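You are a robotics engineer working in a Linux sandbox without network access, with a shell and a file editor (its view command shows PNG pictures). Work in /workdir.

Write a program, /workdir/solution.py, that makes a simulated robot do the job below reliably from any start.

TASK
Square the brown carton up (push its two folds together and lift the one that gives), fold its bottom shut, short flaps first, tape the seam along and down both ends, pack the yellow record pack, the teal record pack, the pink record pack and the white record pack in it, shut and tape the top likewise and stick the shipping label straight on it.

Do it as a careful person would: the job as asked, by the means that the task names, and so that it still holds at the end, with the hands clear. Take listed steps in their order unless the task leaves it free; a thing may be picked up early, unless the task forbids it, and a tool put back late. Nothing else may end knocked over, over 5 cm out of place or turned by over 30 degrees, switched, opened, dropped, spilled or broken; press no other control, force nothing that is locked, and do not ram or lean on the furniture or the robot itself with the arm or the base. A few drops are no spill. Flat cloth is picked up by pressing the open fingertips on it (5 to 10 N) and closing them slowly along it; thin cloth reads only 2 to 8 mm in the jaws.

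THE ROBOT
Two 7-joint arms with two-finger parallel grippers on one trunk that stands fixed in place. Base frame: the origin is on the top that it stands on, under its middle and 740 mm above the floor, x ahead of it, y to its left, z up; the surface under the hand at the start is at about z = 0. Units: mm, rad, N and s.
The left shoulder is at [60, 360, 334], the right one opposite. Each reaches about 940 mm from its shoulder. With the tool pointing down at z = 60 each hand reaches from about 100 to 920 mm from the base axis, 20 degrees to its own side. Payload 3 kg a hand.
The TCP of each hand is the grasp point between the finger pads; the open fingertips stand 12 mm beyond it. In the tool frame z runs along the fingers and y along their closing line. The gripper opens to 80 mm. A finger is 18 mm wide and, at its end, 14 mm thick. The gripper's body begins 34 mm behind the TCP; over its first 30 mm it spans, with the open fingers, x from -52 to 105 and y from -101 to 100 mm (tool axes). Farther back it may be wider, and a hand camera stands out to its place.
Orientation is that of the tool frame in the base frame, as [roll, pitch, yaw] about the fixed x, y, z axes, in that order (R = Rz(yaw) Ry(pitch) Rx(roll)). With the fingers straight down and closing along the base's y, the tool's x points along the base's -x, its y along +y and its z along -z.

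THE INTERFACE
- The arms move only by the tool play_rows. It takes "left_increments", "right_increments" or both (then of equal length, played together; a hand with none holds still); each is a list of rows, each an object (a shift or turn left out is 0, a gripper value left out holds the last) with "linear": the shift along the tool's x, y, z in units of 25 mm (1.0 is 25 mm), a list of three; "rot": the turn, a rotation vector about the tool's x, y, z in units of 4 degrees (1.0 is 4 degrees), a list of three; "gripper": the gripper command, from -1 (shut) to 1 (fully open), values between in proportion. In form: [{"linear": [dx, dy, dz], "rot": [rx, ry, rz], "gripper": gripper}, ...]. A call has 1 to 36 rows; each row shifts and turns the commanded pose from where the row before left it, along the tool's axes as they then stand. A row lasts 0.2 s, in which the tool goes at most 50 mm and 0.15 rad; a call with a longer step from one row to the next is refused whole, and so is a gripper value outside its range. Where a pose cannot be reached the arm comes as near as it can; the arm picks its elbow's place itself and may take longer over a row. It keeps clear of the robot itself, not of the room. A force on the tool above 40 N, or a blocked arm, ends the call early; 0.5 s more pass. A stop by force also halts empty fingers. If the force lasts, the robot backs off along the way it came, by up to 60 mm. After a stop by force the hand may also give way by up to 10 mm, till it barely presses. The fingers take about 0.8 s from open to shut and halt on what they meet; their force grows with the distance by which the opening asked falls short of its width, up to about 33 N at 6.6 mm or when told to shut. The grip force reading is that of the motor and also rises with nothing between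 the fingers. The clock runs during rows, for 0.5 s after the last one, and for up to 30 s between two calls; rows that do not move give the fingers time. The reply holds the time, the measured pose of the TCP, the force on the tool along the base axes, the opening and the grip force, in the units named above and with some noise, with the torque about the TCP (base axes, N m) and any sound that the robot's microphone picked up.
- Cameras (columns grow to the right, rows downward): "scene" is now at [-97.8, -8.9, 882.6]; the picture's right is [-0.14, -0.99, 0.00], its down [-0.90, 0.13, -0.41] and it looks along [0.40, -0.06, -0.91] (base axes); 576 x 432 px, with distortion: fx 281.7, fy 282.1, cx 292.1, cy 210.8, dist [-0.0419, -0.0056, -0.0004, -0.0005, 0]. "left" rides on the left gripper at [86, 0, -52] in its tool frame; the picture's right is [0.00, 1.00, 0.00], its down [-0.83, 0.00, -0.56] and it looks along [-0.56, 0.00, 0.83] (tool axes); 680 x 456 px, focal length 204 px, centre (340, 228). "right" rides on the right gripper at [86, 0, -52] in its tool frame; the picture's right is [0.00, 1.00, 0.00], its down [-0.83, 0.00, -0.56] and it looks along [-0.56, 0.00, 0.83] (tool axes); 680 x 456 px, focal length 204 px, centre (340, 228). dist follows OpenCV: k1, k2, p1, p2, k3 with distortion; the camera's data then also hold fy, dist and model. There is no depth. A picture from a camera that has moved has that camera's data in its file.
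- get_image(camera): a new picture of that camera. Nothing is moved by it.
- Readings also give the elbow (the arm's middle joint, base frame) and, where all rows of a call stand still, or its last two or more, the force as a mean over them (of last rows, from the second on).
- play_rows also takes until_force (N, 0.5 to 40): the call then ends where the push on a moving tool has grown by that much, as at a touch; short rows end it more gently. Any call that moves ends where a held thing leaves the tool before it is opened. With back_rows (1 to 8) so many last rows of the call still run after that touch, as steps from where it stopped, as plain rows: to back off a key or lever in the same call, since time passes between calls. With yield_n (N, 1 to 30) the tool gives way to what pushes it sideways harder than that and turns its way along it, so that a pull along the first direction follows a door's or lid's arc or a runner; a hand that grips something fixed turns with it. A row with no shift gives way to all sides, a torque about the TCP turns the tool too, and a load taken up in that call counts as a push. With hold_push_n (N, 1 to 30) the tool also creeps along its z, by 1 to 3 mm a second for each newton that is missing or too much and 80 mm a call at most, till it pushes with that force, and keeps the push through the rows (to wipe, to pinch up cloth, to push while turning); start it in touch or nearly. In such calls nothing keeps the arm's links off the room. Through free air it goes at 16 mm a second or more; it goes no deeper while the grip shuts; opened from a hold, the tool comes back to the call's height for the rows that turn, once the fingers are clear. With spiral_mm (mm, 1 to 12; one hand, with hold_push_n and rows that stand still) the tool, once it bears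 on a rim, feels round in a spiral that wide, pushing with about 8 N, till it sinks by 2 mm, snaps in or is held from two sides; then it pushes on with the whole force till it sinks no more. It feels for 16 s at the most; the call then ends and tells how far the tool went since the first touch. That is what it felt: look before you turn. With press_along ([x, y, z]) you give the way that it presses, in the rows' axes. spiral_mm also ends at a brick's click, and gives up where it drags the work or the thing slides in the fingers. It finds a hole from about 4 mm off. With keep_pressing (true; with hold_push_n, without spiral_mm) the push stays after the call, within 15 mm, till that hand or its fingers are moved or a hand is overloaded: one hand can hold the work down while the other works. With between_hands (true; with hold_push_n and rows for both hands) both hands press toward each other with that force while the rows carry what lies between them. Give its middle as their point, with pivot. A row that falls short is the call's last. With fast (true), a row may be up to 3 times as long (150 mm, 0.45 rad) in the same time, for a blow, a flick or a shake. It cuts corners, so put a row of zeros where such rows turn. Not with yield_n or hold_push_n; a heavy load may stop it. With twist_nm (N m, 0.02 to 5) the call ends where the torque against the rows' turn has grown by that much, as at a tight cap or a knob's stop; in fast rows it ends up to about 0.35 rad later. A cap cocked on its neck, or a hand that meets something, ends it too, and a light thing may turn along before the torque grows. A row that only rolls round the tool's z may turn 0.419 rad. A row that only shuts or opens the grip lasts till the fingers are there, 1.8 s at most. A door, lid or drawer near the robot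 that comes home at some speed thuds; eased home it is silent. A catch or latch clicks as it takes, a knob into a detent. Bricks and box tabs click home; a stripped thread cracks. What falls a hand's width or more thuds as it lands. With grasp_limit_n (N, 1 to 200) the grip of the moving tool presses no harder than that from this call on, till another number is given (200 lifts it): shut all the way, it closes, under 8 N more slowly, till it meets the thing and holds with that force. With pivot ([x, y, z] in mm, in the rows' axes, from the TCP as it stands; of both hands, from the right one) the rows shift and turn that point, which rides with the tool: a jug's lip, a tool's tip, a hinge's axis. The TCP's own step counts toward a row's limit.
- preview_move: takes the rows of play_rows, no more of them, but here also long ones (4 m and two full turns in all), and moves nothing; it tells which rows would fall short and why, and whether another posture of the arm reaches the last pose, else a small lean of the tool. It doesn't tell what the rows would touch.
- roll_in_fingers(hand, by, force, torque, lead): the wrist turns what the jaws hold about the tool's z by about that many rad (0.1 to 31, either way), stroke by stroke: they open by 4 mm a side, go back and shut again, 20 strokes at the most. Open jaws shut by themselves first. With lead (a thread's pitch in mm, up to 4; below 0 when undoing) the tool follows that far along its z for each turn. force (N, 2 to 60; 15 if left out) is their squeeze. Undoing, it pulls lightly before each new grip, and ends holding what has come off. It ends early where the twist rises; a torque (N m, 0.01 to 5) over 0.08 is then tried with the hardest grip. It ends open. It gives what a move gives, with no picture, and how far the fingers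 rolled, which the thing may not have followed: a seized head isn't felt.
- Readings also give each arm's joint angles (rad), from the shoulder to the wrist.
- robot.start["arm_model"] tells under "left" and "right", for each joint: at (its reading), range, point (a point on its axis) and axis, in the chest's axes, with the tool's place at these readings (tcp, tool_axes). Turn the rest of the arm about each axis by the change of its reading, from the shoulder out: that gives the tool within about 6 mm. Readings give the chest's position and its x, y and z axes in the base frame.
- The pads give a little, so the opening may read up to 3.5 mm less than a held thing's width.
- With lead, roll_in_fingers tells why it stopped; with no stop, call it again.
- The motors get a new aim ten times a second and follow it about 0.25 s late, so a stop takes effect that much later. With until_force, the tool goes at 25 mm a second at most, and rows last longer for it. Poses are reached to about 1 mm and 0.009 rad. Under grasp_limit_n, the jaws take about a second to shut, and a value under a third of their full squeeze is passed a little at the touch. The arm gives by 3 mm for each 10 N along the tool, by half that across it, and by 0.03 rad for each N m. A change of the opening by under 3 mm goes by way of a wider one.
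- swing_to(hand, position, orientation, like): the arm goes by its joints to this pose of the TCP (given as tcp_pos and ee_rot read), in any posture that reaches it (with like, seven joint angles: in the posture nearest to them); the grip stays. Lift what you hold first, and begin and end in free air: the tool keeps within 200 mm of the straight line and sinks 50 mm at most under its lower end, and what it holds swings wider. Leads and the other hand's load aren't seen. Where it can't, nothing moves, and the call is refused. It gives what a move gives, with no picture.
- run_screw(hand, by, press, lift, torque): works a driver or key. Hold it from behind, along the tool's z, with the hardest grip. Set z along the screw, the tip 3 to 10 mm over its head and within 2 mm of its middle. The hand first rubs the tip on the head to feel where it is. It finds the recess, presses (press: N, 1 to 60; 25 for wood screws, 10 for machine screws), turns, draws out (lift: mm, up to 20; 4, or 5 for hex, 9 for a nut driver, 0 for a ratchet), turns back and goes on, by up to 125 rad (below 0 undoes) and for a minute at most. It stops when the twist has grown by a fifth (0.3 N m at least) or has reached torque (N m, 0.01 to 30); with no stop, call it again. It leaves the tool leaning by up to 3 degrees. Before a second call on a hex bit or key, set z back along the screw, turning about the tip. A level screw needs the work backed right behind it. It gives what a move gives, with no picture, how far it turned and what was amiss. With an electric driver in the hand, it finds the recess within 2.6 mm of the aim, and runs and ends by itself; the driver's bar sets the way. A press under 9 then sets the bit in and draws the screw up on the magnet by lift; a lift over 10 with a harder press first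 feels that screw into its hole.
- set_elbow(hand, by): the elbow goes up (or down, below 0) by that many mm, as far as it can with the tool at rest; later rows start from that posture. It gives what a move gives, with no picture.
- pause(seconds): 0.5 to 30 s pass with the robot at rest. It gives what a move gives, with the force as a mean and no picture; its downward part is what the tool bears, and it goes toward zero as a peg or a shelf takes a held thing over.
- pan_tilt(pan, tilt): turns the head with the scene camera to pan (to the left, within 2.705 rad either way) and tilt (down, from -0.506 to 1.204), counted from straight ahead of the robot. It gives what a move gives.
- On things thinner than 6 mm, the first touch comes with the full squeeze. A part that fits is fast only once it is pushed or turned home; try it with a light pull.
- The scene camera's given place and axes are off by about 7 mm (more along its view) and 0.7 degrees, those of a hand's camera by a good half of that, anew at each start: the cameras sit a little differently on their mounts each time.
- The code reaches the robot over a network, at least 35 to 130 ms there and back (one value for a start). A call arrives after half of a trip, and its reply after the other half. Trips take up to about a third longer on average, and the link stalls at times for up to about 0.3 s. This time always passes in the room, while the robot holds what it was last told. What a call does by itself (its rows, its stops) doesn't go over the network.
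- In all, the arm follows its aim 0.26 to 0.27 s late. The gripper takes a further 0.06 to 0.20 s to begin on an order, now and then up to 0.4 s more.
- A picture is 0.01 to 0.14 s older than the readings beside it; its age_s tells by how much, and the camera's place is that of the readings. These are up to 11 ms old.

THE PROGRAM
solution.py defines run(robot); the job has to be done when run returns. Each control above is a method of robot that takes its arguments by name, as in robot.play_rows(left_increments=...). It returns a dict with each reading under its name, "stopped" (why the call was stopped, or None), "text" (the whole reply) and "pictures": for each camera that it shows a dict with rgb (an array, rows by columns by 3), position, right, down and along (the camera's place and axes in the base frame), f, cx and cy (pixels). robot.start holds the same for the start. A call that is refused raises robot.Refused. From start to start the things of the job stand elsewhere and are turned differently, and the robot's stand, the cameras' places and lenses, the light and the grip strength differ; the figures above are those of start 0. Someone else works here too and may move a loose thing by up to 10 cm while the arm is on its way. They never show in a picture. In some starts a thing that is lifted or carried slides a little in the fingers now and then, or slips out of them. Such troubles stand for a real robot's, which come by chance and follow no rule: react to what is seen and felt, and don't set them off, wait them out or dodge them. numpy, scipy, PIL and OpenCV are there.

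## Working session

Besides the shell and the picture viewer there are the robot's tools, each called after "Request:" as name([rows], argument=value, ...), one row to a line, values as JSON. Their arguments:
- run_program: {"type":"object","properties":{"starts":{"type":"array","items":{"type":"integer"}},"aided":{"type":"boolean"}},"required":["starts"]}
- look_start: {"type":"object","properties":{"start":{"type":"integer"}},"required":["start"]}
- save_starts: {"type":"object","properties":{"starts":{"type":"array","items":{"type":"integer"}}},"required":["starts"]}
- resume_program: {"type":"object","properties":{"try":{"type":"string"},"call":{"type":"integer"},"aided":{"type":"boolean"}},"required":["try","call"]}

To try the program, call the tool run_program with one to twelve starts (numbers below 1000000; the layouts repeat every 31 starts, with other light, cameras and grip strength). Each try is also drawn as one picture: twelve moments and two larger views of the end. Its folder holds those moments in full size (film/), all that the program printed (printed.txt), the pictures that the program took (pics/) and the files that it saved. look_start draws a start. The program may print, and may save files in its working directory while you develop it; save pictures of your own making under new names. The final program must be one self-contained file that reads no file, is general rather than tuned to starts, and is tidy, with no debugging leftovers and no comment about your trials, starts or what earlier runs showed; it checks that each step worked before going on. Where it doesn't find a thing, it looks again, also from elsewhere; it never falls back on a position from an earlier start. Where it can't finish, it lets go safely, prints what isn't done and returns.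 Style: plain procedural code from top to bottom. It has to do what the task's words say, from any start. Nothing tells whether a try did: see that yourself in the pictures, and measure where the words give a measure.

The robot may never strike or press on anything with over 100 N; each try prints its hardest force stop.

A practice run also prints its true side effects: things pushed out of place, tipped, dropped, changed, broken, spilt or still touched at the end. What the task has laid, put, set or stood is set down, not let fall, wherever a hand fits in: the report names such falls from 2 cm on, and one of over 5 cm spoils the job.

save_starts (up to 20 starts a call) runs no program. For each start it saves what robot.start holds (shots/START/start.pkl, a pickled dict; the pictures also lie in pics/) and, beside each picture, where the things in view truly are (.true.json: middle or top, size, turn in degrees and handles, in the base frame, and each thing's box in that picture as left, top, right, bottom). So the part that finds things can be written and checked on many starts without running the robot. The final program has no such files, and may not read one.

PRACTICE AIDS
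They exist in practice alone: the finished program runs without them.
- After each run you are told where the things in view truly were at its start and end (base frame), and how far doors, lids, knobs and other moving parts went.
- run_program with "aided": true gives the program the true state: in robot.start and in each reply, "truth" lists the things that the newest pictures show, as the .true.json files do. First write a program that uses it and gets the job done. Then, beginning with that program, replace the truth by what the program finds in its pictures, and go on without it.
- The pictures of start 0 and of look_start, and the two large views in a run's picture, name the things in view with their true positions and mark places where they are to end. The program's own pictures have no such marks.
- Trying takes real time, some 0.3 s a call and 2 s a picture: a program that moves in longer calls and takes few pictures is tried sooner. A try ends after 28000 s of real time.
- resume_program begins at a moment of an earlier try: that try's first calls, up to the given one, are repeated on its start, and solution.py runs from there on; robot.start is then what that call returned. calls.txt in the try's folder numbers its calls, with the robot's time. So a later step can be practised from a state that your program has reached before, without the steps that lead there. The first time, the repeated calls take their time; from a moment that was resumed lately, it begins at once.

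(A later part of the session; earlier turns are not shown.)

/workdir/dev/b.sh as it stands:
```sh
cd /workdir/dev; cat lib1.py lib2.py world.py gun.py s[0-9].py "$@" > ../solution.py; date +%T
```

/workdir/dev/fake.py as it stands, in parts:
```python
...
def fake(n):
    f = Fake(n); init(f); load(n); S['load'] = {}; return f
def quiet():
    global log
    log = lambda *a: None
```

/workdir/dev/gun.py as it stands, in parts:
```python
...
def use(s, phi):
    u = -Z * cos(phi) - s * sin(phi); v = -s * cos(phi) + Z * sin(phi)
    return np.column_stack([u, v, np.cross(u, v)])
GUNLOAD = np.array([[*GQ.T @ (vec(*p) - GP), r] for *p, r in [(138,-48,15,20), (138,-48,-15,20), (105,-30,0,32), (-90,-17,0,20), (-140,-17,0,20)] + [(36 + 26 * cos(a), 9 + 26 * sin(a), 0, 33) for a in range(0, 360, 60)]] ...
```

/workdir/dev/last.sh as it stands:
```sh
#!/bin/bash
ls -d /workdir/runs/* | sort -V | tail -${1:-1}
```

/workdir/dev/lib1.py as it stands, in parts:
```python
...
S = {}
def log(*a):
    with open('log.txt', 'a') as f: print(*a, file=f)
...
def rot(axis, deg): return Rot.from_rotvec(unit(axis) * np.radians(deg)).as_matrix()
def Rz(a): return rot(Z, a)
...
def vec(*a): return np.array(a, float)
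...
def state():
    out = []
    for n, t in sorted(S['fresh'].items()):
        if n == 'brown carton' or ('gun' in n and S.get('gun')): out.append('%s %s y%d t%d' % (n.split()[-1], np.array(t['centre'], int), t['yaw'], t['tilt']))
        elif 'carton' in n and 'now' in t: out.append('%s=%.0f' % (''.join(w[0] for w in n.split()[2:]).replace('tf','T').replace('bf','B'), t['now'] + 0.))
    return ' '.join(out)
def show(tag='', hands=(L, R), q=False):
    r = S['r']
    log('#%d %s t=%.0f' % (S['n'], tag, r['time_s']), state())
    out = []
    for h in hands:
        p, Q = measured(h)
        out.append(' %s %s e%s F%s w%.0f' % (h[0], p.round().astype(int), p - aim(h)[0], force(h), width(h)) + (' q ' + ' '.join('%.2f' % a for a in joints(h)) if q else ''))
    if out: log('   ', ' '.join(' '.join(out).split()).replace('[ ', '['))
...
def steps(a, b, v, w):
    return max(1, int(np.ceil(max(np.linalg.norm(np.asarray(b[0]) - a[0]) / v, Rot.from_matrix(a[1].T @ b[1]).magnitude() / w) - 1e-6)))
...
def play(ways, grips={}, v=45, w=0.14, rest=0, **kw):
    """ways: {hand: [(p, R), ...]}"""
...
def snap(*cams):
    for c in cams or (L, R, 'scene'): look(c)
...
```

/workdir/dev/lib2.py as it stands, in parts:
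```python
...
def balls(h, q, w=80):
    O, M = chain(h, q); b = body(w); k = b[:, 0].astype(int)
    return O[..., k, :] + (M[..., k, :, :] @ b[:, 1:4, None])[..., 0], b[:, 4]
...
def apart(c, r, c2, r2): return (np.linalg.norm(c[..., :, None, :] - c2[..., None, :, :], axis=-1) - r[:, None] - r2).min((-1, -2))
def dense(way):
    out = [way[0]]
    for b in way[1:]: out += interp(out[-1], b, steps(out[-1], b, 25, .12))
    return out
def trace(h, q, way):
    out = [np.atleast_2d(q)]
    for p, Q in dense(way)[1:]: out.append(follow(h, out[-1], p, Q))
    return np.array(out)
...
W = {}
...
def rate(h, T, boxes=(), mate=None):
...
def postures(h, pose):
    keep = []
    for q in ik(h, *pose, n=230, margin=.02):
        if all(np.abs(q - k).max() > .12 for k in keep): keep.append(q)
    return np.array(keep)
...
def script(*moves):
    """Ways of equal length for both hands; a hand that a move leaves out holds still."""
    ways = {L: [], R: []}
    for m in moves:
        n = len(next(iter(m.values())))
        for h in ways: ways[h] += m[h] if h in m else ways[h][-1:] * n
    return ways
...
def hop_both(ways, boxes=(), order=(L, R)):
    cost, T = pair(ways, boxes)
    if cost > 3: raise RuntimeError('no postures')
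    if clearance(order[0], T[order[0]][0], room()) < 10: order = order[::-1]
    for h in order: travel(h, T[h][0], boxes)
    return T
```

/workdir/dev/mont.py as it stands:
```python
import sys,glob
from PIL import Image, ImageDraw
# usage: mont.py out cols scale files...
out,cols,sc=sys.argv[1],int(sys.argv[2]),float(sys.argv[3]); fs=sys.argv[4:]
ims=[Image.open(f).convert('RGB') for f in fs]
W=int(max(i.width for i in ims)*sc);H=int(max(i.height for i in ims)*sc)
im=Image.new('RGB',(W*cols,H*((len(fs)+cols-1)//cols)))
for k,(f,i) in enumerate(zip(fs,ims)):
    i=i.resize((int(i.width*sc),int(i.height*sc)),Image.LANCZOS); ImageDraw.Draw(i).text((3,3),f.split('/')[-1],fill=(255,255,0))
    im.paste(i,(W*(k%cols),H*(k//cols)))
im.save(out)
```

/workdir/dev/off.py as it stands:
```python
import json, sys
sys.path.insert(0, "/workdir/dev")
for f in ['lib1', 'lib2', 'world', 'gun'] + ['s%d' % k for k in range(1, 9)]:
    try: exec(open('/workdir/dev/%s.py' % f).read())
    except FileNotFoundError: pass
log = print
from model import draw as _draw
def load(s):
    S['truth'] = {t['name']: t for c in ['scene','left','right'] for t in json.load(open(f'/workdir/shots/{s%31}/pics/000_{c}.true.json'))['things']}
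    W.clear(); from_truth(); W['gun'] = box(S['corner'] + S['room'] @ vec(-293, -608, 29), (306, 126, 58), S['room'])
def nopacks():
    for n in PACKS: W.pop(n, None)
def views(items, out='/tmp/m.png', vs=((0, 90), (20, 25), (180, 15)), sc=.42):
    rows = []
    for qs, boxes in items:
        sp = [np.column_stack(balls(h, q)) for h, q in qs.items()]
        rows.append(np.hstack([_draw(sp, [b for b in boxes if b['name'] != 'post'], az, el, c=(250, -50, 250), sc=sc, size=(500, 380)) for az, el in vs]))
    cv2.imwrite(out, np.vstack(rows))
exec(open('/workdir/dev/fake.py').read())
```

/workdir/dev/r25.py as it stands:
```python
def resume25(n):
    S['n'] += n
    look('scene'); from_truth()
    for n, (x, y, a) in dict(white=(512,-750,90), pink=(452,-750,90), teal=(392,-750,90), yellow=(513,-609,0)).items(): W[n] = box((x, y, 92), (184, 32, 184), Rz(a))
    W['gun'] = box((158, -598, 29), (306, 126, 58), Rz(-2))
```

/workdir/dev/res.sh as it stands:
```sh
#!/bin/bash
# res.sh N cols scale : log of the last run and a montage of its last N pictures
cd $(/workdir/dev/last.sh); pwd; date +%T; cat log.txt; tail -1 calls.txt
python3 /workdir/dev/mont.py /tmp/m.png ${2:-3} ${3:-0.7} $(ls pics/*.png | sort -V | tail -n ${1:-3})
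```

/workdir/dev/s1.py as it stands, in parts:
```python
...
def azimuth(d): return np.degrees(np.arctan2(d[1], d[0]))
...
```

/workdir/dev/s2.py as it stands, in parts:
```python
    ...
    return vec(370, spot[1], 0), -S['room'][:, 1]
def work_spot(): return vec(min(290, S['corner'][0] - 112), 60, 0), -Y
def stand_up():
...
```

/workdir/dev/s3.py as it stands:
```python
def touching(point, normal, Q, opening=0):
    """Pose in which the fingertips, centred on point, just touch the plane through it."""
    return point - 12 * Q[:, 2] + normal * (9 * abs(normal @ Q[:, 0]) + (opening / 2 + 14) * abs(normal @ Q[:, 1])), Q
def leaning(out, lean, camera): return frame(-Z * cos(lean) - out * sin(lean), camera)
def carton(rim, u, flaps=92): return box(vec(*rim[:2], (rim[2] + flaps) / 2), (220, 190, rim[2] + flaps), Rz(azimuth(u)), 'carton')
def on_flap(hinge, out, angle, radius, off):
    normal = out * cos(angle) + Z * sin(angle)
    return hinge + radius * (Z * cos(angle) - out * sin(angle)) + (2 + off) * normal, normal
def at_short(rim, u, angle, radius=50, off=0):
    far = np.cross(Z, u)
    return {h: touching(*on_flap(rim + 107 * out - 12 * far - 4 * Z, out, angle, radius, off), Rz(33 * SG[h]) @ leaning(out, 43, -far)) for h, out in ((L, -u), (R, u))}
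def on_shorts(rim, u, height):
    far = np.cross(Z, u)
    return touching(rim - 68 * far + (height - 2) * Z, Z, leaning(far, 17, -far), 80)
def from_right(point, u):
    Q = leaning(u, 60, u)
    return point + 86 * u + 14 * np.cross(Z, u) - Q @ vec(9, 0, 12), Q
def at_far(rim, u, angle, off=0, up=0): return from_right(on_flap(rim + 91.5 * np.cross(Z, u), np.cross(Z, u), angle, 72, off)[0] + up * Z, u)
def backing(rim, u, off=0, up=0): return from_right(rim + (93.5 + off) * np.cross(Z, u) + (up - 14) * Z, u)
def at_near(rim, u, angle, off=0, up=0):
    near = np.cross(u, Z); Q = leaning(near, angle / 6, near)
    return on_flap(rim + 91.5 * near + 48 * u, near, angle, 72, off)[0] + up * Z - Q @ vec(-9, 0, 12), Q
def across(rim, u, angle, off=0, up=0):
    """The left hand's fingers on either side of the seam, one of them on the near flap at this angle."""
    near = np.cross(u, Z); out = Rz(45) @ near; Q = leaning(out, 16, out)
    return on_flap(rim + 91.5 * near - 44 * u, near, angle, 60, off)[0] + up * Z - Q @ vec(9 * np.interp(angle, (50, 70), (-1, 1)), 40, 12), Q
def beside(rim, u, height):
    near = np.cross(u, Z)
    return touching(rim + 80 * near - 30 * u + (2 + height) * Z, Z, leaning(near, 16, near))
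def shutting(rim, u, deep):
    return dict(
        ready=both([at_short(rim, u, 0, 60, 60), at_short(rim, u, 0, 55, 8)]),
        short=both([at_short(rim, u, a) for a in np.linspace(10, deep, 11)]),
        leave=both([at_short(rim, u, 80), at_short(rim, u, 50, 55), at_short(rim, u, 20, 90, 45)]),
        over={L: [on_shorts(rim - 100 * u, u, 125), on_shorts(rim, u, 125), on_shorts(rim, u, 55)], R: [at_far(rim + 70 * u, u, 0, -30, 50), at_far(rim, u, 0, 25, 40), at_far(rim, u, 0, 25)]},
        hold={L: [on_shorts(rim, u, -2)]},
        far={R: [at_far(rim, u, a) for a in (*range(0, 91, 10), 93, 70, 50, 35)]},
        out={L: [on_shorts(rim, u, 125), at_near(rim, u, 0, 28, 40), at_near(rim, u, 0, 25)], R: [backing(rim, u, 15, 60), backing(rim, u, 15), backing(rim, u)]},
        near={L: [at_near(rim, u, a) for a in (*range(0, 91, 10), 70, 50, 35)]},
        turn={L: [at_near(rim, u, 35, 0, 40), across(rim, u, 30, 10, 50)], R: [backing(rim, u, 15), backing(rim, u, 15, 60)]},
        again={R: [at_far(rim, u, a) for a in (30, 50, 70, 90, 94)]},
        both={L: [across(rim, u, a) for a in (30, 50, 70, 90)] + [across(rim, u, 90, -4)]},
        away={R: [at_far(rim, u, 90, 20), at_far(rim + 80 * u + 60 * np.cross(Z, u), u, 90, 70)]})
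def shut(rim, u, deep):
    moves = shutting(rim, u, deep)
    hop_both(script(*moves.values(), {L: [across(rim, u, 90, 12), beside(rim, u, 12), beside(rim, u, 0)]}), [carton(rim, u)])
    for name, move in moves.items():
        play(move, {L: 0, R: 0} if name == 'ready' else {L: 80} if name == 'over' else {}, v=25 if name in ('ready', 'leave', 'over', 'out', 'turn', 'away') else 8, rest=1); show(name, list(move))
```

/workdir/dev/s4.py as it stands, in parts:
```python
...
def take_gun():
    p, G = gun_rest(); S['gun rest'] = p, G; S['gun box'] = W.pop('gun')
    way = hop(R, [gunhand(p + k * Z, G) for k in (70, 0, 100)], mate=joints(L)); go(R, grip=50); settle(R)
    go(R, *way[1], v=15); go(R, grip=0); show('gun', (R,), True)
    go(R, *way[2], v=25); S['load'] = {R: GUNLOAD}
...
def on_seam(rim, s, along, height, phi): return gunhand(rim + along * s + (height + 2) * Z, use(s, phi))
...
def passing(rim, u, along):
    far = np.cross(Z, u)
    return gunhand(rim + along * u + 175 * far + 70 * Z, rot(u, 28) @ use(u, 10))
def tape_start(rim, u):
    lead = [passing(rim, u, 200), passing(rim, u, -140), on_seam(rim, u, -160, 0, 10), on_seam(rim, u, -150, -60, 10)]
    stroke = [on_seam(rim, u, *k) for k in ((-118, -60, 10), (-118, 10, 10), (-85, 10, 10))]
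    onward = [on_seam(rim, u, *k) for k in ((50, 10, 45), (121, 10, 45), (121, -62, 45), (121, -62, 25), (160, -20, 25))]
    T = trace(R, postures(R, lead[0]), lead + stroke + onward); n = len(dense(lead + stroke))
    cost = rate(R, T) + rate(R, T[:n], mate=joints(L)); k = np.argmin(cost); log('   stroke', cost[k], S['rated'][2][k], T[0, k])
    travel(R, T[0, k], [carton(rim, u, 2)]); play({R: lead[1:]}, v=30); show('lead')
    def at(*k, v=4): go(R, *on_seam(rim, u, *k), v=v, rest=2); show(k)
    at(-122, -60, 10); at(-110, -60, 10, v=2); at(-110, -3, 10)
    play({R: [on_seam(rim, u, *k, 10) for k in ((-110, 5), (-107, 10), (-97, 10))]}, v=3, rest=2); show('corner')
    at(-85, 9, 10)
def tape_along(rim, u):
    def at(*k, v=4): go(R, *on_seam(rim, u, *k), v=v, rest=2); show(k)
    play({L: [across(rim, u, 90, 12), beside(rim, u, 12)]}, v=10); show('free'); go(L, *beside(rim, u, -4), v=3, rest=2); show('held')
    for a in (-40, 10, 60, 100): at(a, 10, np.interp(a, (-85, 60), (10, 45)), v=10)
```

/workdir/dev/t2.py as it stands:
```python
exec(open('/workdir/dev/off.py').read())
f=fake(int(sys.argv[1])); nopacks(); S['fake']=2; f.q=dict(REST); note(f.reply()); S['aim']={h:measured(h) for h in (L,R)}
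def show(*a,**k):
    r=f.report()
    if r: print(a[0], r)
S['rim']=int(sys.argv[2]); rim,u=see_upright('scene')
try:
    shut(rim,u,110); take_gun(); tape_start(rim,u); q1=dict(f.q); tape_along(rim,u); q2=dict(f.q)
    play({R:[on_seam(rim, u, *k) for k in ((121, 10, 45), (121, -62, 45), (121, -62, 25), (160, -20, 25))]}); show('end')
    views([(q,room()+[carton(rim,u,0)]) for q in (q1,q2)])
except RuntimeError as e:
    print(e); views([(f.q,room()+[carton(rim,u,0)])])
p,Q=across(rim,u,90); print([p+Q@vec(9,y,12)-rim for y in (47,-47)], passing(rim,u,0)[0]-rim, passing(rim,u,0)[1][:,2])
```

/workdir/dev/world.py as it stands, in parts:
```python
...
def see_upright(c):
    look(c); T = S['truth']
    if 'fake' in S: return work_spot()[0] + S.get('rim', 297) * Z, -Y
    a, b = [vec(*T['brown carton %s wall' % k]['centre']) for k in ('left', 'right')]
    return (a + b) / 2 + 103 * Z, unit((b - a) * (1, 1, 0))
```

```bash
cd /workdir/dev; cat > opt5.py <<'E'
exec(open('/workdir/dev/off.py').read())
from multiprocessing import Pool
f=fake(25); nopacks(); quiet(); W.pop('gun'); W.pop('leaflet')
def job(a):
    xy,along,yaw,lean=a; out=[]
    for z in (297,210):
        rim=vec(*xy,z); u=-Y
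        def ac(angle,off=0,up=0):
            near = np.cross(u, Z); o = Rz(yaw) @ near; Q = leaning(o, lean, o)
            return on_flap(rim + 91.5 * near + along * u, near, angle, 60, off)[0] + up * Z - Q @ vec(9, 40, 12), Q
        wl=[at_near(rim,u,0,28,40),at_near(rim,u,90),ac(30,10,50),ac(90)]; nl=len(dense(wl))
        TL=trace(L,postures(L,wl[0]),wl+[beside(rim,u,0)]); cL=rate(L,TL); k=np.argsort(cL)[:16]; BL=balls(L,TL[nl-1,k]); cL=cL[k]
        w1=[on_seam(rim,u,*k) for k in ((-150,-60,10),(-118,-60,10),(-118,10,5),(-85,10,0))]; n1=len(dense(w1))
        qs=postures(R,w1[0])
        if not len(qs): return a,None
        T=trace(R,qs,w1+[on_seam(rim, u, *k) for k in ((50, 10, 45), (121, 10, 45), (121, -62, 45))]); cR=rate(R,T); k=np.argsort(cR)[:24:2]; BR=balls(R,T[:n1:2,k],22); cR=cR[k]
        ld=np.array([p+GUNLOAD[:,:3]@Q.T for p,Q in w1])
        g=np.array([apart(BL[0][i],BL[1],*BR).min(0) for i in range(len(cL))]); gl=np.array([apart(BL[0][i],BL[1],ld,GUNLOAD[:,3]).min() for i in range(len(cL))])
        tot=cL[:,None]+cR+np.exp(-g/12)+np.exp(-gl/10)[:,None]; i,j=np.unravel_index(np.argmin(tot),tot.shape)
        out.append('%.2f (L%.2f R%.2f g%.0f l%.0f)'%(tot[i,j],cL[i],cR[j],g[i,j],gl[i]))
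    return a,out
with Pool(2) as p:
    for a,r in p.imap(job,[(xy,al,yaw,lean) for xy in ((281,60),(310,40),(310,0)) for al in (-44,-20) for yaw in (45,) for lean in (18,26)]): print(a,r,flush=True)
E
export OMP_NUM_THREADS=1 OPENBLAS_NUM_THREADS=1; time python3 opt5.py
```

```text
((281, 60), -44, 45, 18) ['0.61 (L0.10 R0.01 g26 l10)', '1.03 (L0.55 R0.01 g26 l10)']
((281, 60), -44, 45, 26) ['0.48 (L0.08 R0.01 g32 l12)', '0.95 (L0.56 R0.01 g32 l12)']
((281, 60), -20, 45, 18) ['0.30 (L0.17 R0.01 g32 l30)', '0.67 (L0.56 R0.01 g32 l32)']
((281, 60), -20, 45, 26) ['0.19 (L0.09 R0.01 g40 l30)', '0.71 (L0.64 R0.01 g40 l34)']
((310, 40), -44, 45, 18) ['0.53 (L0.04 R0.01 g26 l10)', '0.70 (L0.22 R0.00 g26 l10)']
((310, 40), -44, 45, 26) ['0.41 (L0.02 R0.01 g32 l12)', '0.53 (L0.14 R0.00 g32 l12)']
((310, 40), -20, 45, 18) ['0.26 (L0.05 R0.01 g32 l21)', '0.59 (L0.15 R0.00 g32 l10)']
((310, 40), -20, 45, 26) ['0.12 (L0.04 R0.01 g40 l34)', '0.31 (L0.17 R0.00 g40 l23)']
((310, 0), -44, 45, 18) ['0.61 (L0.11 R0.00 g26 l10)', '1.08 (L0.23 R0.00 g26 l3)']
((310, 0), -44, 45, 26) ['0.45 (L0.07 R0.00 g32 l12)', '0.60 (L0.17 R0.00 g32 l10)']
((310, 0), -20, 45, 18) ['0.64 (L0.33 R0.00 g32 l14)', '1.13 (L0.65 R0.00 g32 l9)']
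((310, 0), -20, 45, 26) ['0.23 (L0.02 R0.00 g38 l18)', '0.56 (L0.11 R0.00 g20 l13)']
real	0m4.070s
user	0m6.838s
sys	0m0.401s
```

```bash
cd /workdir/dev; python3 - <<'E'
s=open('s3.py').read()
s=s.replace("Q = leaning(out, 16, out)","Q = leaning(out, 25, out)").replace("91.5 * near - 44 * u","91.5 * near - 38 * u")
s=s.replace("again={R: [at_far(rim, u, a) for","again={R: [at_far(rim + 9 * u, u, a) for").replace("away={R: [at_far(rim, u, 90, 20)","away={R: [at_far(rim + 9 * u, u, 90, 4), at_far(rim + 40 * u, u, 90, 20)")
s=s.replace("rim + 80 * near - 30 * u +","rim + 80 * near +")
open('s3.py','w').write(s)
s=open('s2.py').read().replace("min(290, S['corner'][0] - 112), 60","min(310, S['corner'][0] - 112), 50"); open('s2.py','w').write(s)
s=open('s4.py').read()
s=s.replace("(-118, 10, 10), (-85, 10, 10))","(-118, 10, 5), (-88, 10, 0))").replace("at(-85, 9, 10)","at(-88, 9, 0)").replace("at(-110, -3, 10)","at(-110, -3, 6)").replace("*k, 10) for k in ((-110, 5)","*k, 5) for k in ((-110, 5)").replace("(-85, 60), (10, 45)","(-85, 60), (0, 45)")
s=s.replace("175 * far + 70 * Z, rot(u, 28)","125 * far + 50 * Z, rot(u, 15)").replace("passing(rim, u, 200), passing(rim, u, -140)","passing(rim, u, 230), passing(rim, u, -60), on_seam(rim + 40 * np.cross(Z, u), u, -130, 40, 10)")
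open('s4.py','w').write(s)
E
sed -i '$d' t2.py; export OMP_NUM_THREADS=1 OPENBLAS_NUM_THREADS=1; for a in "7 210" "7 297" "25 210" "25 297"; do echo "== $a"; python3 t2.py $a | grep -v -E "route|choose|float64"; done
```

```text
== 7 210
   pair cost 0.57 (0.22 0.13) gap 15 [ 0.5 -0.8 -0.5  2.9  0.4  1.3 -0.5] [ 0.5 -0.6 -0.1  2.9  0.8  1.1 -0.5]
ready liml=9 limr=14
short liml=9
leave liml=12
far arms=15
out l:post=14
away limr=9
gun limr=3
   stroke 1.2023395069605098 54.08845507865885 [-1.4  0.7  2.   2.1 -0.   1.9 -2.3]
lead limr=3 r:wall=2
(-122, -60, 10) load:L=10
(-110, -60, 10) load:L=4
(-110, -3, 6) load:L=4
corner load:L=12
free liml=13
held liml=11
end liml=11
== 7 297
   pair cost 0.43 (0.10 0.10) gap 15 [ 0.8 -1.1 -0.7  2.8  0.2  1.4 -0.1] [ 0.  -0.8  0.3  2.7  0.9  1.6 -0.6]
far arms=15
out l:post=14
again limr=15
both limr=15
away limr=11
gun limr=3
   stroke 1.232323533019521 49.12351573437098 [-0.8 -0.3  0.9  1.8  0.5  2.3 -3.1]
lead limr=3 r:wall=2
(-122, -60, 10) load:L=-0
(-110, -60, 10) load:L=-8
(-110, -3, 6) load:L=-9
corner load:L=1
(-88, 9, 0) load:L=5
free load:L=10
== 25 210
   pair cost 0.35 (0.08 0.05) gap 15 [ 0.5 -0.7 -0.4  2.9  0.4  1.3 -0.6] [ 0.4 -0.5 -0.   2.8  0.8  1.2 -0.6]
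far arms=15
gun limr=14
   stroke 0.029119826797695477 69.36423985531525 [-1.1  1.   1.9  2.  -0.2  1.9 -2.1]
lead limr=7
(-122, -60, 10) load:L=9
(-110, -60, 10) load:L=2
(-110, -3, 6) load:L=2
corner load:L=11
(-88, 9, 0) load:L=14
free liml=15
held liml=13
end liml=13
== 25 297
   pair cost 0.31 (0.05 0.05) gap 15 [ 0.6 -0.8 -0.5  2.7  0.4  1.4 -0.4] [ 0.2 -0.7  0.1  2.7  0.8  1.4 -0.5]
far arms=15
gun limr=14
   stroke 0.10069423240730904 64.70410444210899 [-1.1  0.9  2.   1.7 -0.1  2.1 -2.1]
lead limr=7
(-122, -60, 10) load:L=12
(-110, -60, 10) load:L=6
(-110, -3, 6) load:L=6
corner load:L=14
```

```bash
cd /workdir/dev; python3 - <<'E'
s=open('s4.py').read()
s=s.replace("125 * far + 50 * Z, rot(u, 15) @ use(u, 10)","135 * far + 55 * Z, rot(u, 21) @ use(u, 10)")
s=s.replace("-130, 40, 10)","-130, 40, 5)").replace("-160, 0, 10)","-155, 0, 3)").replace("-60, 10)","-60, 2)").replace("(-118, 10, 5)","(-118, 10, 2)").replace("(-110, -3, 6)","(-110, -3, 2)").replace("*k, 5) for","*k, 2) for")
open('s4.py','w').write(s)
E
export OMP_NUM_THREADS=1 OPENBLAS_NUM_THREADS=1; for a in "7 297" "25 297"; do echo "== $a"; python3 t2.py $a | grep -v -E "route|choose|float64"; done
cat > e1.py <<'E'
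def main(robot):
    resume25(93); stand_up()
    rim, u = see_upright('scene'); log(rim, azimuth(u)); shut(rim, u, 110)
    rim, u = see_upright('scene'); log(rim, azimuth(u))
    if min(S['truth']['brown carton %s bottom flap' % k]['now'] for k in ('front', 'back')) < 87: snap(); return
    W['carton'] = carton(rim, u, 2); take_gun(); del W['carton']; S['gun'] = 1
    tape_start(rim, u); tape_along(rim, u); snap()
E
./b.sh r25.py e1.py
```

```text
== 7 297
   pair cost 0.43 (0.10 0.10) gap 15 [ 0.8 -1.1 -0.7  2.8  0.2  1.4 -0.1] [ 0.  -0.8  0.3  2.7  0.9  1.6 -0.6]
far arms=15
out l:post=14
again limr=15
both limr=15
away limr=11
gun limr=3
   stroke 1.3538148409032176 43.255310599057225 [-0.6 -0.4  0.7  1.8  0.5  2.2 -3.1]
lead limr=3 r:wall=8
(-110, -60, 10) load:L=-8
(-110, -3, 2) load:L=-8
corner load:L=10
(-88, 9, 0) load:L=10
free load:L=10
== 25 297
   pair cost 0.31 (0.05 0.05) gap 15 [ 0.6 -0.8 -0.5  2.7  0.4  1.4 -0.4] [ 0.2 -0.7  0.1  2.7  0.8  1.4 -0.5]
far arms=15
gun limr=14
   stroke 0.6217070426638167 61.91959085912714 [-1.   1.1  2.1  1.8 -0.2  2.1 -1.9]
lead limr=7
(-110, -60, 10) load:L=6
(-110, -3, 2) load:L=6
15:12:10
```

Request:
resume_program(try="034_start25", call=93, aided=true)

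```text
start 25: the program ran to its end; ended at 262 s after 33 calls; force stops 0; side effects: ds carton back bottom is still touched; ds carton front bottom is still touched; picture: runs/043_start25/film.png
truly, at the start (base frame, mm): yellow record pack middle [139.0, 155.0, 92.0], turned -88.0 degrees; brown carton inside top [117.0, -90.0, 94.0], turned -90.0 degrees; teal record pack middle [219.0, 159.0, 92.0], turned -91.0 degrees; pink record pack middle [299.0, 155.0, 92.0], turned -90.0 degrees; white record pack middle [379.0, 159.0, 92.0], turned -92.0 degrees; shipping label middle [324.0, -470.0, 75.0], turned -90.0 degrees; leaflet middle [540.0, -180.0, 133.0], turned -90.0 degrees; brown carton back top flap middle [363.0, -270.0, 12.0], turned to 0.0 degrees (shut 90.0, open 0.0); brown carton front top flap middle [363.0, -90.0, 2.0], turned to 0.0 degrees (shut 90.0, open 0.0); brown carton left top flap middle [359.0, -75.0, 9.0], turned to 0.0 degrees (shut 90.0, open 0.0); label feeder middle [350.0, -470.0, 38.0], turned -90.0 degrees; brown carton back wall middle [214.0, -270.0, 12.0], turned to 178.0 degrees (shut 90.0, open 0.0)
truly, at the end (base frame, mm): brown carton middle [285.0, 116.0, 194.0], turned -111.0 degrees; yellow record pack middle [513.0, -609.0, 92.0], turned 180.0 degrees; brown carton inside top [371.0, 83.0, 290.0], turned -111.0 degrees; teal record pack middle [391.0, -750.0, 92.0], turned 90.0 degrees; pink record pack middle [452.0, -748.0, 92.0], turned 90.0 degrees; white record pack middle [512.0, -751.0, 92.0], turned -90.0 degrees; shipping label middle [324.0, -470.0, 75.0], turned -90.0 degrees; brown carton front bottom flap middle [321.0, 102.0, 322.0], turned to 56.5 degrees (shut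 90.0, open 0.0); brown carton right bottom flap middle [350.0, 25.0, 294.0], turned to 87.6 degrees (shut 90.0, open 0.0); brown carton back bottom flap middle [426.0, 61.0, 328.0], turned to 45.9 degrees (shut 90.0, open 0.0); brown carton left bottom flap middle [392.0, 140.0, 294.0], turned to 88.1 degrees (shut 90.0, open 0.0); brown carton right wall middle [333.0, -17.0, 193.0], turned to 89.6 degrees (shut 90.0, open 0.0); brown carton back wall middle [456.0, 50.0, 192.0], turned to 90.4 degrees (shut 90.0, open 0.0); brown carton left wall middle [408.0, 183.0, 193.0], turned to 89.6 degrees (shut 90.0, open 0.0); brown carton front top flap middle [283.0, 117.0, 45.0], turned to -0.8 degrees (shut 90.0, open 0.0); brown carton right top flap middle [331.0, -17.0, 48.0], turned to -0.0 degrees (shut 90.0, open 0.0)
truly, parts that move: brown carton back top flap turns from 90 (shut) to 0 (open) degrees: 0 at the start, -0.9 to 11.4 on the way, 11.3 at the end; brown carton front top flap turns from 90 (shut) to 0 (open) degrees: 0 at the start, -0.9 to 1.4 on the way, -0.8 at the end; brown carton left top flap turns from 90 (shut) to 0 (open) degrees: 0 at the start, 0 to 0 on the way, 0 at the end; brown carton back wall turns from 90 (shut) to 0 (open) degrees: 178 at the start, 90 to 178 on the way, 90.4 at the end; brown carton left wall turns from 90 (shut) to 0 (open) degrees: 75.8 at the start, 75.8 to 90 on the way, 89.6 at the end; brown carton right wall turns from 90 (shut) to 0 (open) degrees: 75.8 at the start, 75.8 to 90 on the way, 89.6 at the end; brown carton left bottom flap turns from 90 (shut) to 0 (open) degrees: 0 at the start, 0 to 100.7 on the way, 88.1 at the end; brown carton right top flap turns from 90 (shut) to 0 (open) degrees: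 -0 at the start, -0 to -0 on the way, -0 at the end
```

```bash
cd /workdir/dev; ./res.sh 3 3 .8
```

```text
/workdir/runs/043_start25
15:14:06
   pair cost 0.29 (0.16 0.13) gap 232 [-0.8  0.6 -0.2  2.3  0.8  1.9 -0.5] [ 0.   0.8  0.8  2.1  2.   0.9 -0.6]
   route 3 2
   route 3 2
#100 near t=187 carton [353 375   2] y-83 t0 bB=0 bT=-1 bw=104 fB=0 fT=0 lB=0 lT=0 lw=76 rB=0 rT=0 rw=76
    l [338 492 94] e[-0.4 0.4 0. ] F[-0.6 -0.3 -0.3] w80 r [372 215 95] e[-0.4 0.9 0.6] F[0.7 0. -0.5] w79
  #101 moved brown carton [357 356   2] -83.0
#101 pinch t=190 carton [357 356   2] y-83 t0 bB=0 bT=-1 bw=91 fB=0 fT=0 lB=0 lT=0 lw=89 rB=0 rT=0 rw=89
    l [341 474 94] e[0.1 4.1 0.5] F[-1.6 8.4 0.8] w80 r [371 234 95] e[1. -1.7 0.9] F[0.9 -7.2 3.9] w80
  #102 moved brown carton [277 170 208] -91.0
#102 rolled t=196 carton [277 170 208] y-91 t91 bB=0 bT=-1 bw=90 fB=0 fT=0 lB=0 lT=0 lw=90 rB=0 rT=0 rw=90
    l [373 289 208] e[0.9 3. -0.8] F[-0.2 8.4 -0.3] w80 r [368 47 209] e[0.1 -2.5 -0.3] F[-0.1 -8. -1. ] w80
  #103 moved brown carton [216  50 208] -90.0
#103 moved t=200 carton [216  50 208] y-90 t91 bB=0 bT=-1 bw=90 fB=0 fT=0 lB=0 lT=0 lw=90 rB=0 rT=0 rw=90
    l [314 173 212] e[0.6 2.4 0.4] F[-0.2 10.6 -0.3] w79 q -0.24 -0.13 0.27 2.83 1.20 1.48 1.32 r [314 -74 212] e[0.2 -3. 0.3] F[0.1 -11.5 -0.6] w79 q -0.77 -0.19 1.13 2.78 1.55 1.47 1.37
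  #104 moved brown carton [217  50 196] -90.0
#104 down t=202 carton [217  50 196] y-90 t91 bB=0 bT=0 bw=90 fB=0 fT=0 lB=0 lT=0 lw=90 rB=0 rT=0 rw=90
    l [315 173 200] e[1.3 2.8 0.4] F[-0.4 10.1 0.3] w79 r [315 -73 200] e[1.3 -2.6 0.2] F[0.5 -9.2 2.3] w79
#105 open t=204 carton [215  52 194] y-90 t90 bB=0 bT=0 bw=92 fB=0 fT=0 lB=0 lT=0 lw=88 rB=0 rT=0 rw=88
    l [314 214 200] e[-0.1 -0.1 0.3] F[0.3 -0.7 -0.4] w79 r [314 -113 200] e[-0.2 1.2 0.2] F[-0.2 -0.1 1. ] w79
[306.5  50.  297. ] -89.7322646612978
   pair cost 0.32 (0.05 0.05) gap 15 [ 0.5 -0.8 -0.5  2.7  0.4  1.4 -0.4] [ 0.1 -0.7  0.2  2.7  0.8  1.5 -0.5]
   route 3 2
   route 3 2
#111 ready t=216 carton [215  52 194] y-90 t90 bB=0 bT=0 bw=92 fB=0 fT=0 lB=0 lT=0 lw=88 rB=0 rT=0 rw=88
    l [298 187 358] e[-0.8 -0.2 1.3] F[-0.2 0.5 -1. ] w0 r [300 -87 357] e[0.3 0.6 -0.2] F[0.1 0.3 0.5] w0
  #112 moved brown carton [217  60 194] -93.0
#112 short t=220 carton [217  60 194] y-93 t90 bB=-2 bT=1 bw=92 fB=-2 fT=-0 lB=101 lT=0 lw=88 rB=103 rT=0 rw=88
    l [301 113 304] e[1.9 1.6 4.6] F[-0.2 3.8 13.3] w0 r [301 -14 304] e[2.1 -2.2 5. ] F[0.1 -4.6 14.5] w0
#113 leave t=222 carton [215  61 194] y-92 t90 bB=-2 bT=0 bw=92 fB=-2 fT=1 lB=52 lT=0 lw=88 rB=52 rT=0 rw=88
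    l [298 187 407] e[-0.1 1.3 1.2] F[-0.2 0.2 -0.6] w0 r [299 -86 408] e[-0.7 -0.4 1.9] F[-0.3 0.5 -0.6] w0
#114 over t=227 carton [216  63 194] y-92 t90 bB=-2 bw=93 fB=-2 fT=1 lB=53 lT=0 lw=87 rB=52 rT=0 rw=87
    l [244 49 364] e[1.7 -0.4 -0. ] F[0.3 -0.3 0.4] w80 r [440 -43 384] e[0.2 -1.8 1.1] F[0.4 -0.7 -0.2] w0
  #115 moved brown carton [215  81 194] -97.0
#115 hold t=229 carton [215  81 194] y-97 t90 bB=-1 bT=1 bw=92 fB=-2 fT=0 lB=89 lT=0 lw=88 rB=88 rT=0 rw=88
    l [243 49 310] e[1.3 -0.4 3.3] F[0.3 -2.9 7.3] w79
#116 far t=237 carton [215  82 194] y-97 t90 bB=43 bT=1 bw=92 fB=-2 fT=1 lB=90 lT=0 lw=88 rB=89 rT=0 rw=88
    r [373 -43 371] e[0.1 -1. 0.2] F[0.2 0.1 -0.2] w0
#117 out t=240 carton [214  82 194] y-97 t90 bB=40 bT=1 bw=92 fB=-2 lB=84 lT=0 lw=88 rB=89 rT=0 rw=88
    l [179 1 382] e[-0.4 -0.3 0.8] F[-0.2 0.2 -0.3] w80 r [415 -41 297] e[0.5 -0. 0.6] F[0.5 0.2 -0.1] w0
  #118 moved brown carton [262 122 194] -112.0
#118 near t=247 carton [262 122 194] y-112 t90 bB=33 bT=1 bw=91 fB=41 fT=1 lB=87 lw=89 rB=87 rT=0 rw=89
    l [244 2 368] e[-0.3 0.4 -0. ] F[0.1 0.8 -0.5] w80
#119 turn t=250 carton [262 122 194] y-112 t90 bB=33 bT=1 bw=91 fB=41 fT=1 lB=87 lw=89 rB=87 rT=0 rw=89
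    l [255 51 412] e[1.1 0.9 0.5] F[0.7 0.4 0.3] w80 r [429 -41 356] e[-0.2 0. -0.6] F[0.3 -0.2 0.5] w0
#120 again t=255 carton [262 122 194] y-112 t90 bB=33 bT=1 bw=91 fB=41 fT=1 lB=87 lw=89 rB=87 rT=0 rw=89
    r [341 -52 308] e[0.2 -0.9 0. ] F[-0.3 -0.8 0. ] w0
  #121 moved brown carton [285 116 194] -111.0
#121 both t=259 carton [285 116 194] y-111 t91 bB=46 bT=11 bw=90 fB=56 fT=-1 lB=88 lT=0 lw=90 rB=88 rT=0 rw=90
    l [307 58 320] e[1.4 -3.6 10. ] F[0.3 0.3 22.2] w80
#122 away t=262 carton [285 116 194] y-111 t91 bB=46 bT=11 bw=90 fB=56 fT=-1 lB=88 lT=0 lw=90 rB=88 rT=0 rw=90
    r [400 -122 383] e[-0.3 -0.6 -0.1] F[0.3 -0.2 -0.4] w0
[370.5  83.  296. ] -110.55604521958347
126 261.9 s get_image
```

View /tmp/m.png

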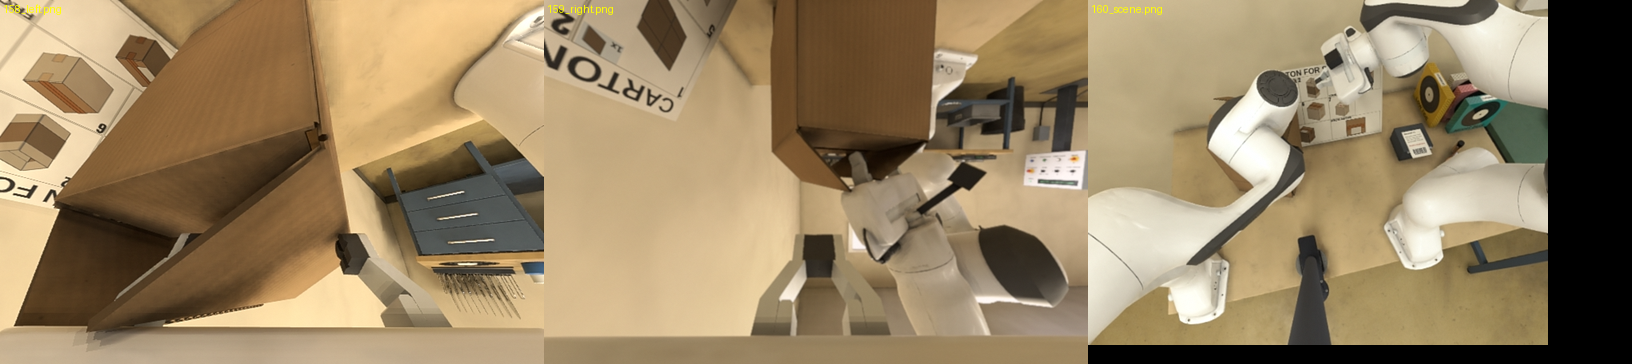

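```bash
cd /workdir/dev
python3 - <<'E'
s=open('s3.py').read()
a=s.index('def from_right'); b=s.index('def at_near')
s=s[:a]+'''def from_right(u): return Rz(25) @ leaning(u, 60, u)
def at_far(rim, u, angle, off=0, up=0):
    far = np.cross(Z, u)
    return touching(*on_flap(rim + 91.5 * far + 80 * u + up * Z, far, angle, 77 - angle / 7, off), from_right(u))
def backing(rim, u, off=0, up=0):
    far = np.cross(Z, u)
    return touching(rim + (93.5 + off) * far + 70 * u + (up - 20) * Z, far, from_right(u))
'''+s[b:]
s=s[:s.index('def shutting')]+'''def shutting(rim, u):
    return dict(
        ready=both([at_short(rim, u, 0, 60, 60), at_short(rim, u, 0, 59, 8)]),
        short=both([at_short(rim, u, a, 59 - a / 12) for a in range(0, 101, 10)]),
        leave=both([at_short(rim, u, a, 59 - a / 12) for a in (85, 70, 55)] + [at_short(rim, u, 20, 90, 45)]),
        over={L: [on_shorts(rim - 100 * u, u, 125), on_shorts(rim, u, 125), on_shorts(rim, u, 55)], R: [at_far(rim + 70 * u, u, 0, -30, 50), at_far(rim, u, 0, 25, 40), at_far(rim, u, 0, 25)]},
        hold={L: [on_shorts(rim, u, -2)]},
        far={R: [at_far(rim, u, a) for a in (*range(0, 91, 10), 93)]},
        spring={R: [at_far(rim, u, a) for a in (70, 50, 35)]},
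        out={L: [on_shorts(rim, u, 125), at_near(rim, u, 0, 20, 40)], R: [backing(rim, u, 15, 60), backing(rim, u, 15)]},
        behind={L: [at_near(rim, u, 0, 12)], R: [backing(rim, u)]},
        near={L: [at_near(rim, u, a) for a in (*range(0, 91, 10), 92)]},
        turn={L: [at_near(rim, u, a) for a in (70, 50, 35)] + [at_near(rim, u, 35, 0, 40), across(rim, u, 30, 10, 50)], R: [backing(rim, u)] * 3 + [backing(rim, u, 15), backing(rim, u, 15, 60)]},
        again={R: [at_far(rim + 9 * u, u, a) for a in (30, 50, 70, 90, 94)]},
        both={L: [across(rim, u, a) for a in (30, 50, 70, 90)] + [across(rim, u, 90, -4)]},
        away={R: [at_far(rim + 9 * u, u, 90, 4), at_far(rim + 40 * u, u, 90, 20), at_far(rim + 80 * u + 30 * np.cross(Z, u), u, 90, 70)]})
def shut():
    rim, u = see_upright('scene'); moves = shutting(rim, u)
    hop_both(script(*moves.values(), {L: [across(rim, u, 90, 12), beside(rim, u, 12), beside(rim, u, 0)]}), [carton(rim, u)])
    for name in moves:
        if name in ('over', 'behind', 'again'): rim, u = see_upright('scene')
        move = shutting(rim, u)[name]
        play(move, {L: 0, R: 0} if name == 'ready' else {L: 80} if name == 'over' else {}, v=25 if name in ('ready', 'leave', 'over', 'out', 'turn', 'away') else 8, rest=12 if name in ('short', 'far', 'near') else 1); show(name, list(move))
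'''
open('s3.py','w').write(s)
s=open('lib1.py').read()
s=s.replace("elif 'carton' in n and 'now' in t: out","elif 'carton' in n and 'now' in t and abs(t['now'] - S.get('was ' + n, 0)) > 1.5: S['was ' + n] = t['now']; out")
s=s.replace("if n == 'brown carton' or ('gun' in n and S.get('gun'))","if 'gun' in n and S.get('gun')")
open('lib1.py','w').write(s)
E
sed -i 's/shut(rim,u,110)/shut()/' t2.py; export OMP_NUM_THREADS=1 OPENBLAS_NUM_THREADS=1; for a in "7 297" "25 297"; do echo "== $a"; python3 t2.py $a | grep -v -E "route|choose|float64"; done
cat > e1.py <<'E'
def main(robot):
    resume25(105); shut()
    rim, u = see_upright('scene'); log(rim, azimuth(u))
    if min(S['truth']['brown carton %s bottom flap' % k]['now'] for k in ('front', 'back')) < 87: snap(); return
    W['carton'] = carton(rim, u, 2); take_gun(); del W['carton']; S['gun'] = 1
    tape_start(rim, u); tape_along(rim, u); snap()
E
./b.sh r25.py e1.py
```

```text
== 7 297
   pair cost 0.23 (0.09 0.04) gap 22 [ 0.8 -1.1 -0.7  2.8  0.2  1.4 -0.1] [ 0.3 -0.8  0.1  2.7  0.8  1.4 -0.5]
gun limr=3
   stroke 1.3538148409032176 43.255310599057225 [-0.6 -0.4  0.7  1.8  0.5  2.2 -3.1]
lead limr=3 r:wall=8
(-110, -60, 10) load:L=-8
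(-110, -3, 2) load:L=-8
corner load:L=10
(-88, 9, 0) load:L=10
free load:L=10
== 25 297
   pair cost 0.19 (0.05 0.04) gap 22 [ 0.6 -0.8 -0.5  2.7  0.4  1.4 -0.4] [ 0.3 -0.7 -0.   2.7  0.7  1.4 -0.5]
gun limr=14
   stroke 0.6217070426638167 61.91959085912714 [-1.   1.1  2.1  1.8 -0.2  2.1 -1.9]
lead limr=7
(-110, -60, 10) load:L=6
(-110, -3, 2) load:L=6
15:14:56
```

Request:
resume_program(try="043_start25", call=105, aided=true)

```text
start 25: the program ran to its end; ended at 332 s after 51 calls; force stops 0; side effects: ds carton front bottom is still touched; ds gun is still touched; picture: runs/044_start25/film.png
truly, at the start (base frame, mm): yellow record pack middle [139.0, 155.0, 92.0], turned -88.0 degrees; brown carton inside top [117.0, -90.0, 94.0], turned -90.0 degrees; teal record pack middle [219.0, 159.0, 92.0], turned -91.0 degrees; pink record pack middle [299.0, 155.0, 92.0], turned -90.0 degrees; white record pack middle [379.0, 159.0, 92.0], turned -92.0 degrees; shipping label middle [324.0, -470.0, 75.0], turned -90.0 degrees; leaflet middle [540.0, -180.0, 133.0], turned -90.0 degrees; brown carton back top flap middle [363.0, -270.0, 12.0], turned to 0.0 degrees (shut 90.0, open 0.0); brown carton front top flap middle [363.0, -90.0, 2.0], turned to 0.0 degrees (shut 90.0, open 0.0); brown carton left top flap middle [359.0, -75.0, 9.0], turned to 0.0 degrees (shut 90.0, open 0.0); label feeder middle [350.0, -470.0, 38.0], turned -90.0 degrees; brown carton back wall middle [214.0, -270.0, 12.0], turned to 178.0 degrees (shut 90.0, open 0.0)
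truly, at the end (base frame, mm): brown carton middle [221.0, 70.0, 194.0], turned -101.0 degrees; yellow record pack middle [513.0, -609.0, 92.0], turned 180.0 degrees; brown carton inside top [311.0, 53.0, 291.0], turned -101.0 degrees; teal record pack middle [391.0, -750.0, 92.0], turned 90.0 degrees; pink record pack middle [452.0, -748.0, 92.0], turned 90.0 degrees; white record pack middle [512.0, -751.0, 92.0], turned -90.0 degrees; shipping label middle [324.0, -470.0, 75.0], turned -90.0 degrees; brown carton front bottom flap middle [266.0, 62.0, 297.0], turned to 90.2 degrees (shut 90.0, open 0.0); red tape gun middle [280.0, -107.0, 446.0], turned 79.0 degrees; brown carton right bottom flap middle [300.0, -8.0, 293.0], turned to 90.0 degrees (shut 90.0, open 0.0); brown carton back bottom flap middle [356.0, 43.0, 297.0], turned to 90.2 degrees (shut 90.0, open 0.0); brown carton right wall middle [292.0, -53.0, 194.0], turned to 89.4 degrees (shut 90.0, open 0.0); brown carton front top flap middle [222.0, 70.0, 45.0], turned to 0.7 degrees (shut 90.0, open 0.0); brown carton right top flap middle [291.0, -53.0, 49.0], turned to -0.0 degrees (shut 90.0, open 0.0)
truly, parts that move: brown carton back top flap turns from 90 (shut) to 0 (open) degrees: 0 at the start, -0.9 to 2.2 on the way, 1.9 at the end; brown carton front top flap turns from 90 (shut) to 0 (open) degrees: 0 at the start, -0.3 to 1.9 on the way, 0.7 at the end; brown carton left top flap turns from 90 (shut) to 0 (open) degrees: 0 at the start, 0 to 0 on the way, 0 at the end; brown carton back wall turns from 90 (shut) to 0 (open) degrees: 178 at the start, 90 to 178 on the way, 90.6 at the end; brown carton left wall turns from 90 (shut) to 0 (open) degrees: 75.8 at the start, 75.8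 to 90 on the way, 89.4 at the end; brown carton right wall turns from 90 (shut) to 0 (open) degrees: 75.8 at the start, 75.8 to 90 on the way, 89.4 at the end; brown carton left bottom flap turns from 90 (shut) to 0 (open) degrees: 0 at the start, 0 to 94.6 on the way, 90 at the end; brown carton right top flap turns from 90 (shut) to 0 (open) degrees: -0 at the start, -0 to -0 on the way, -0 at the end
```

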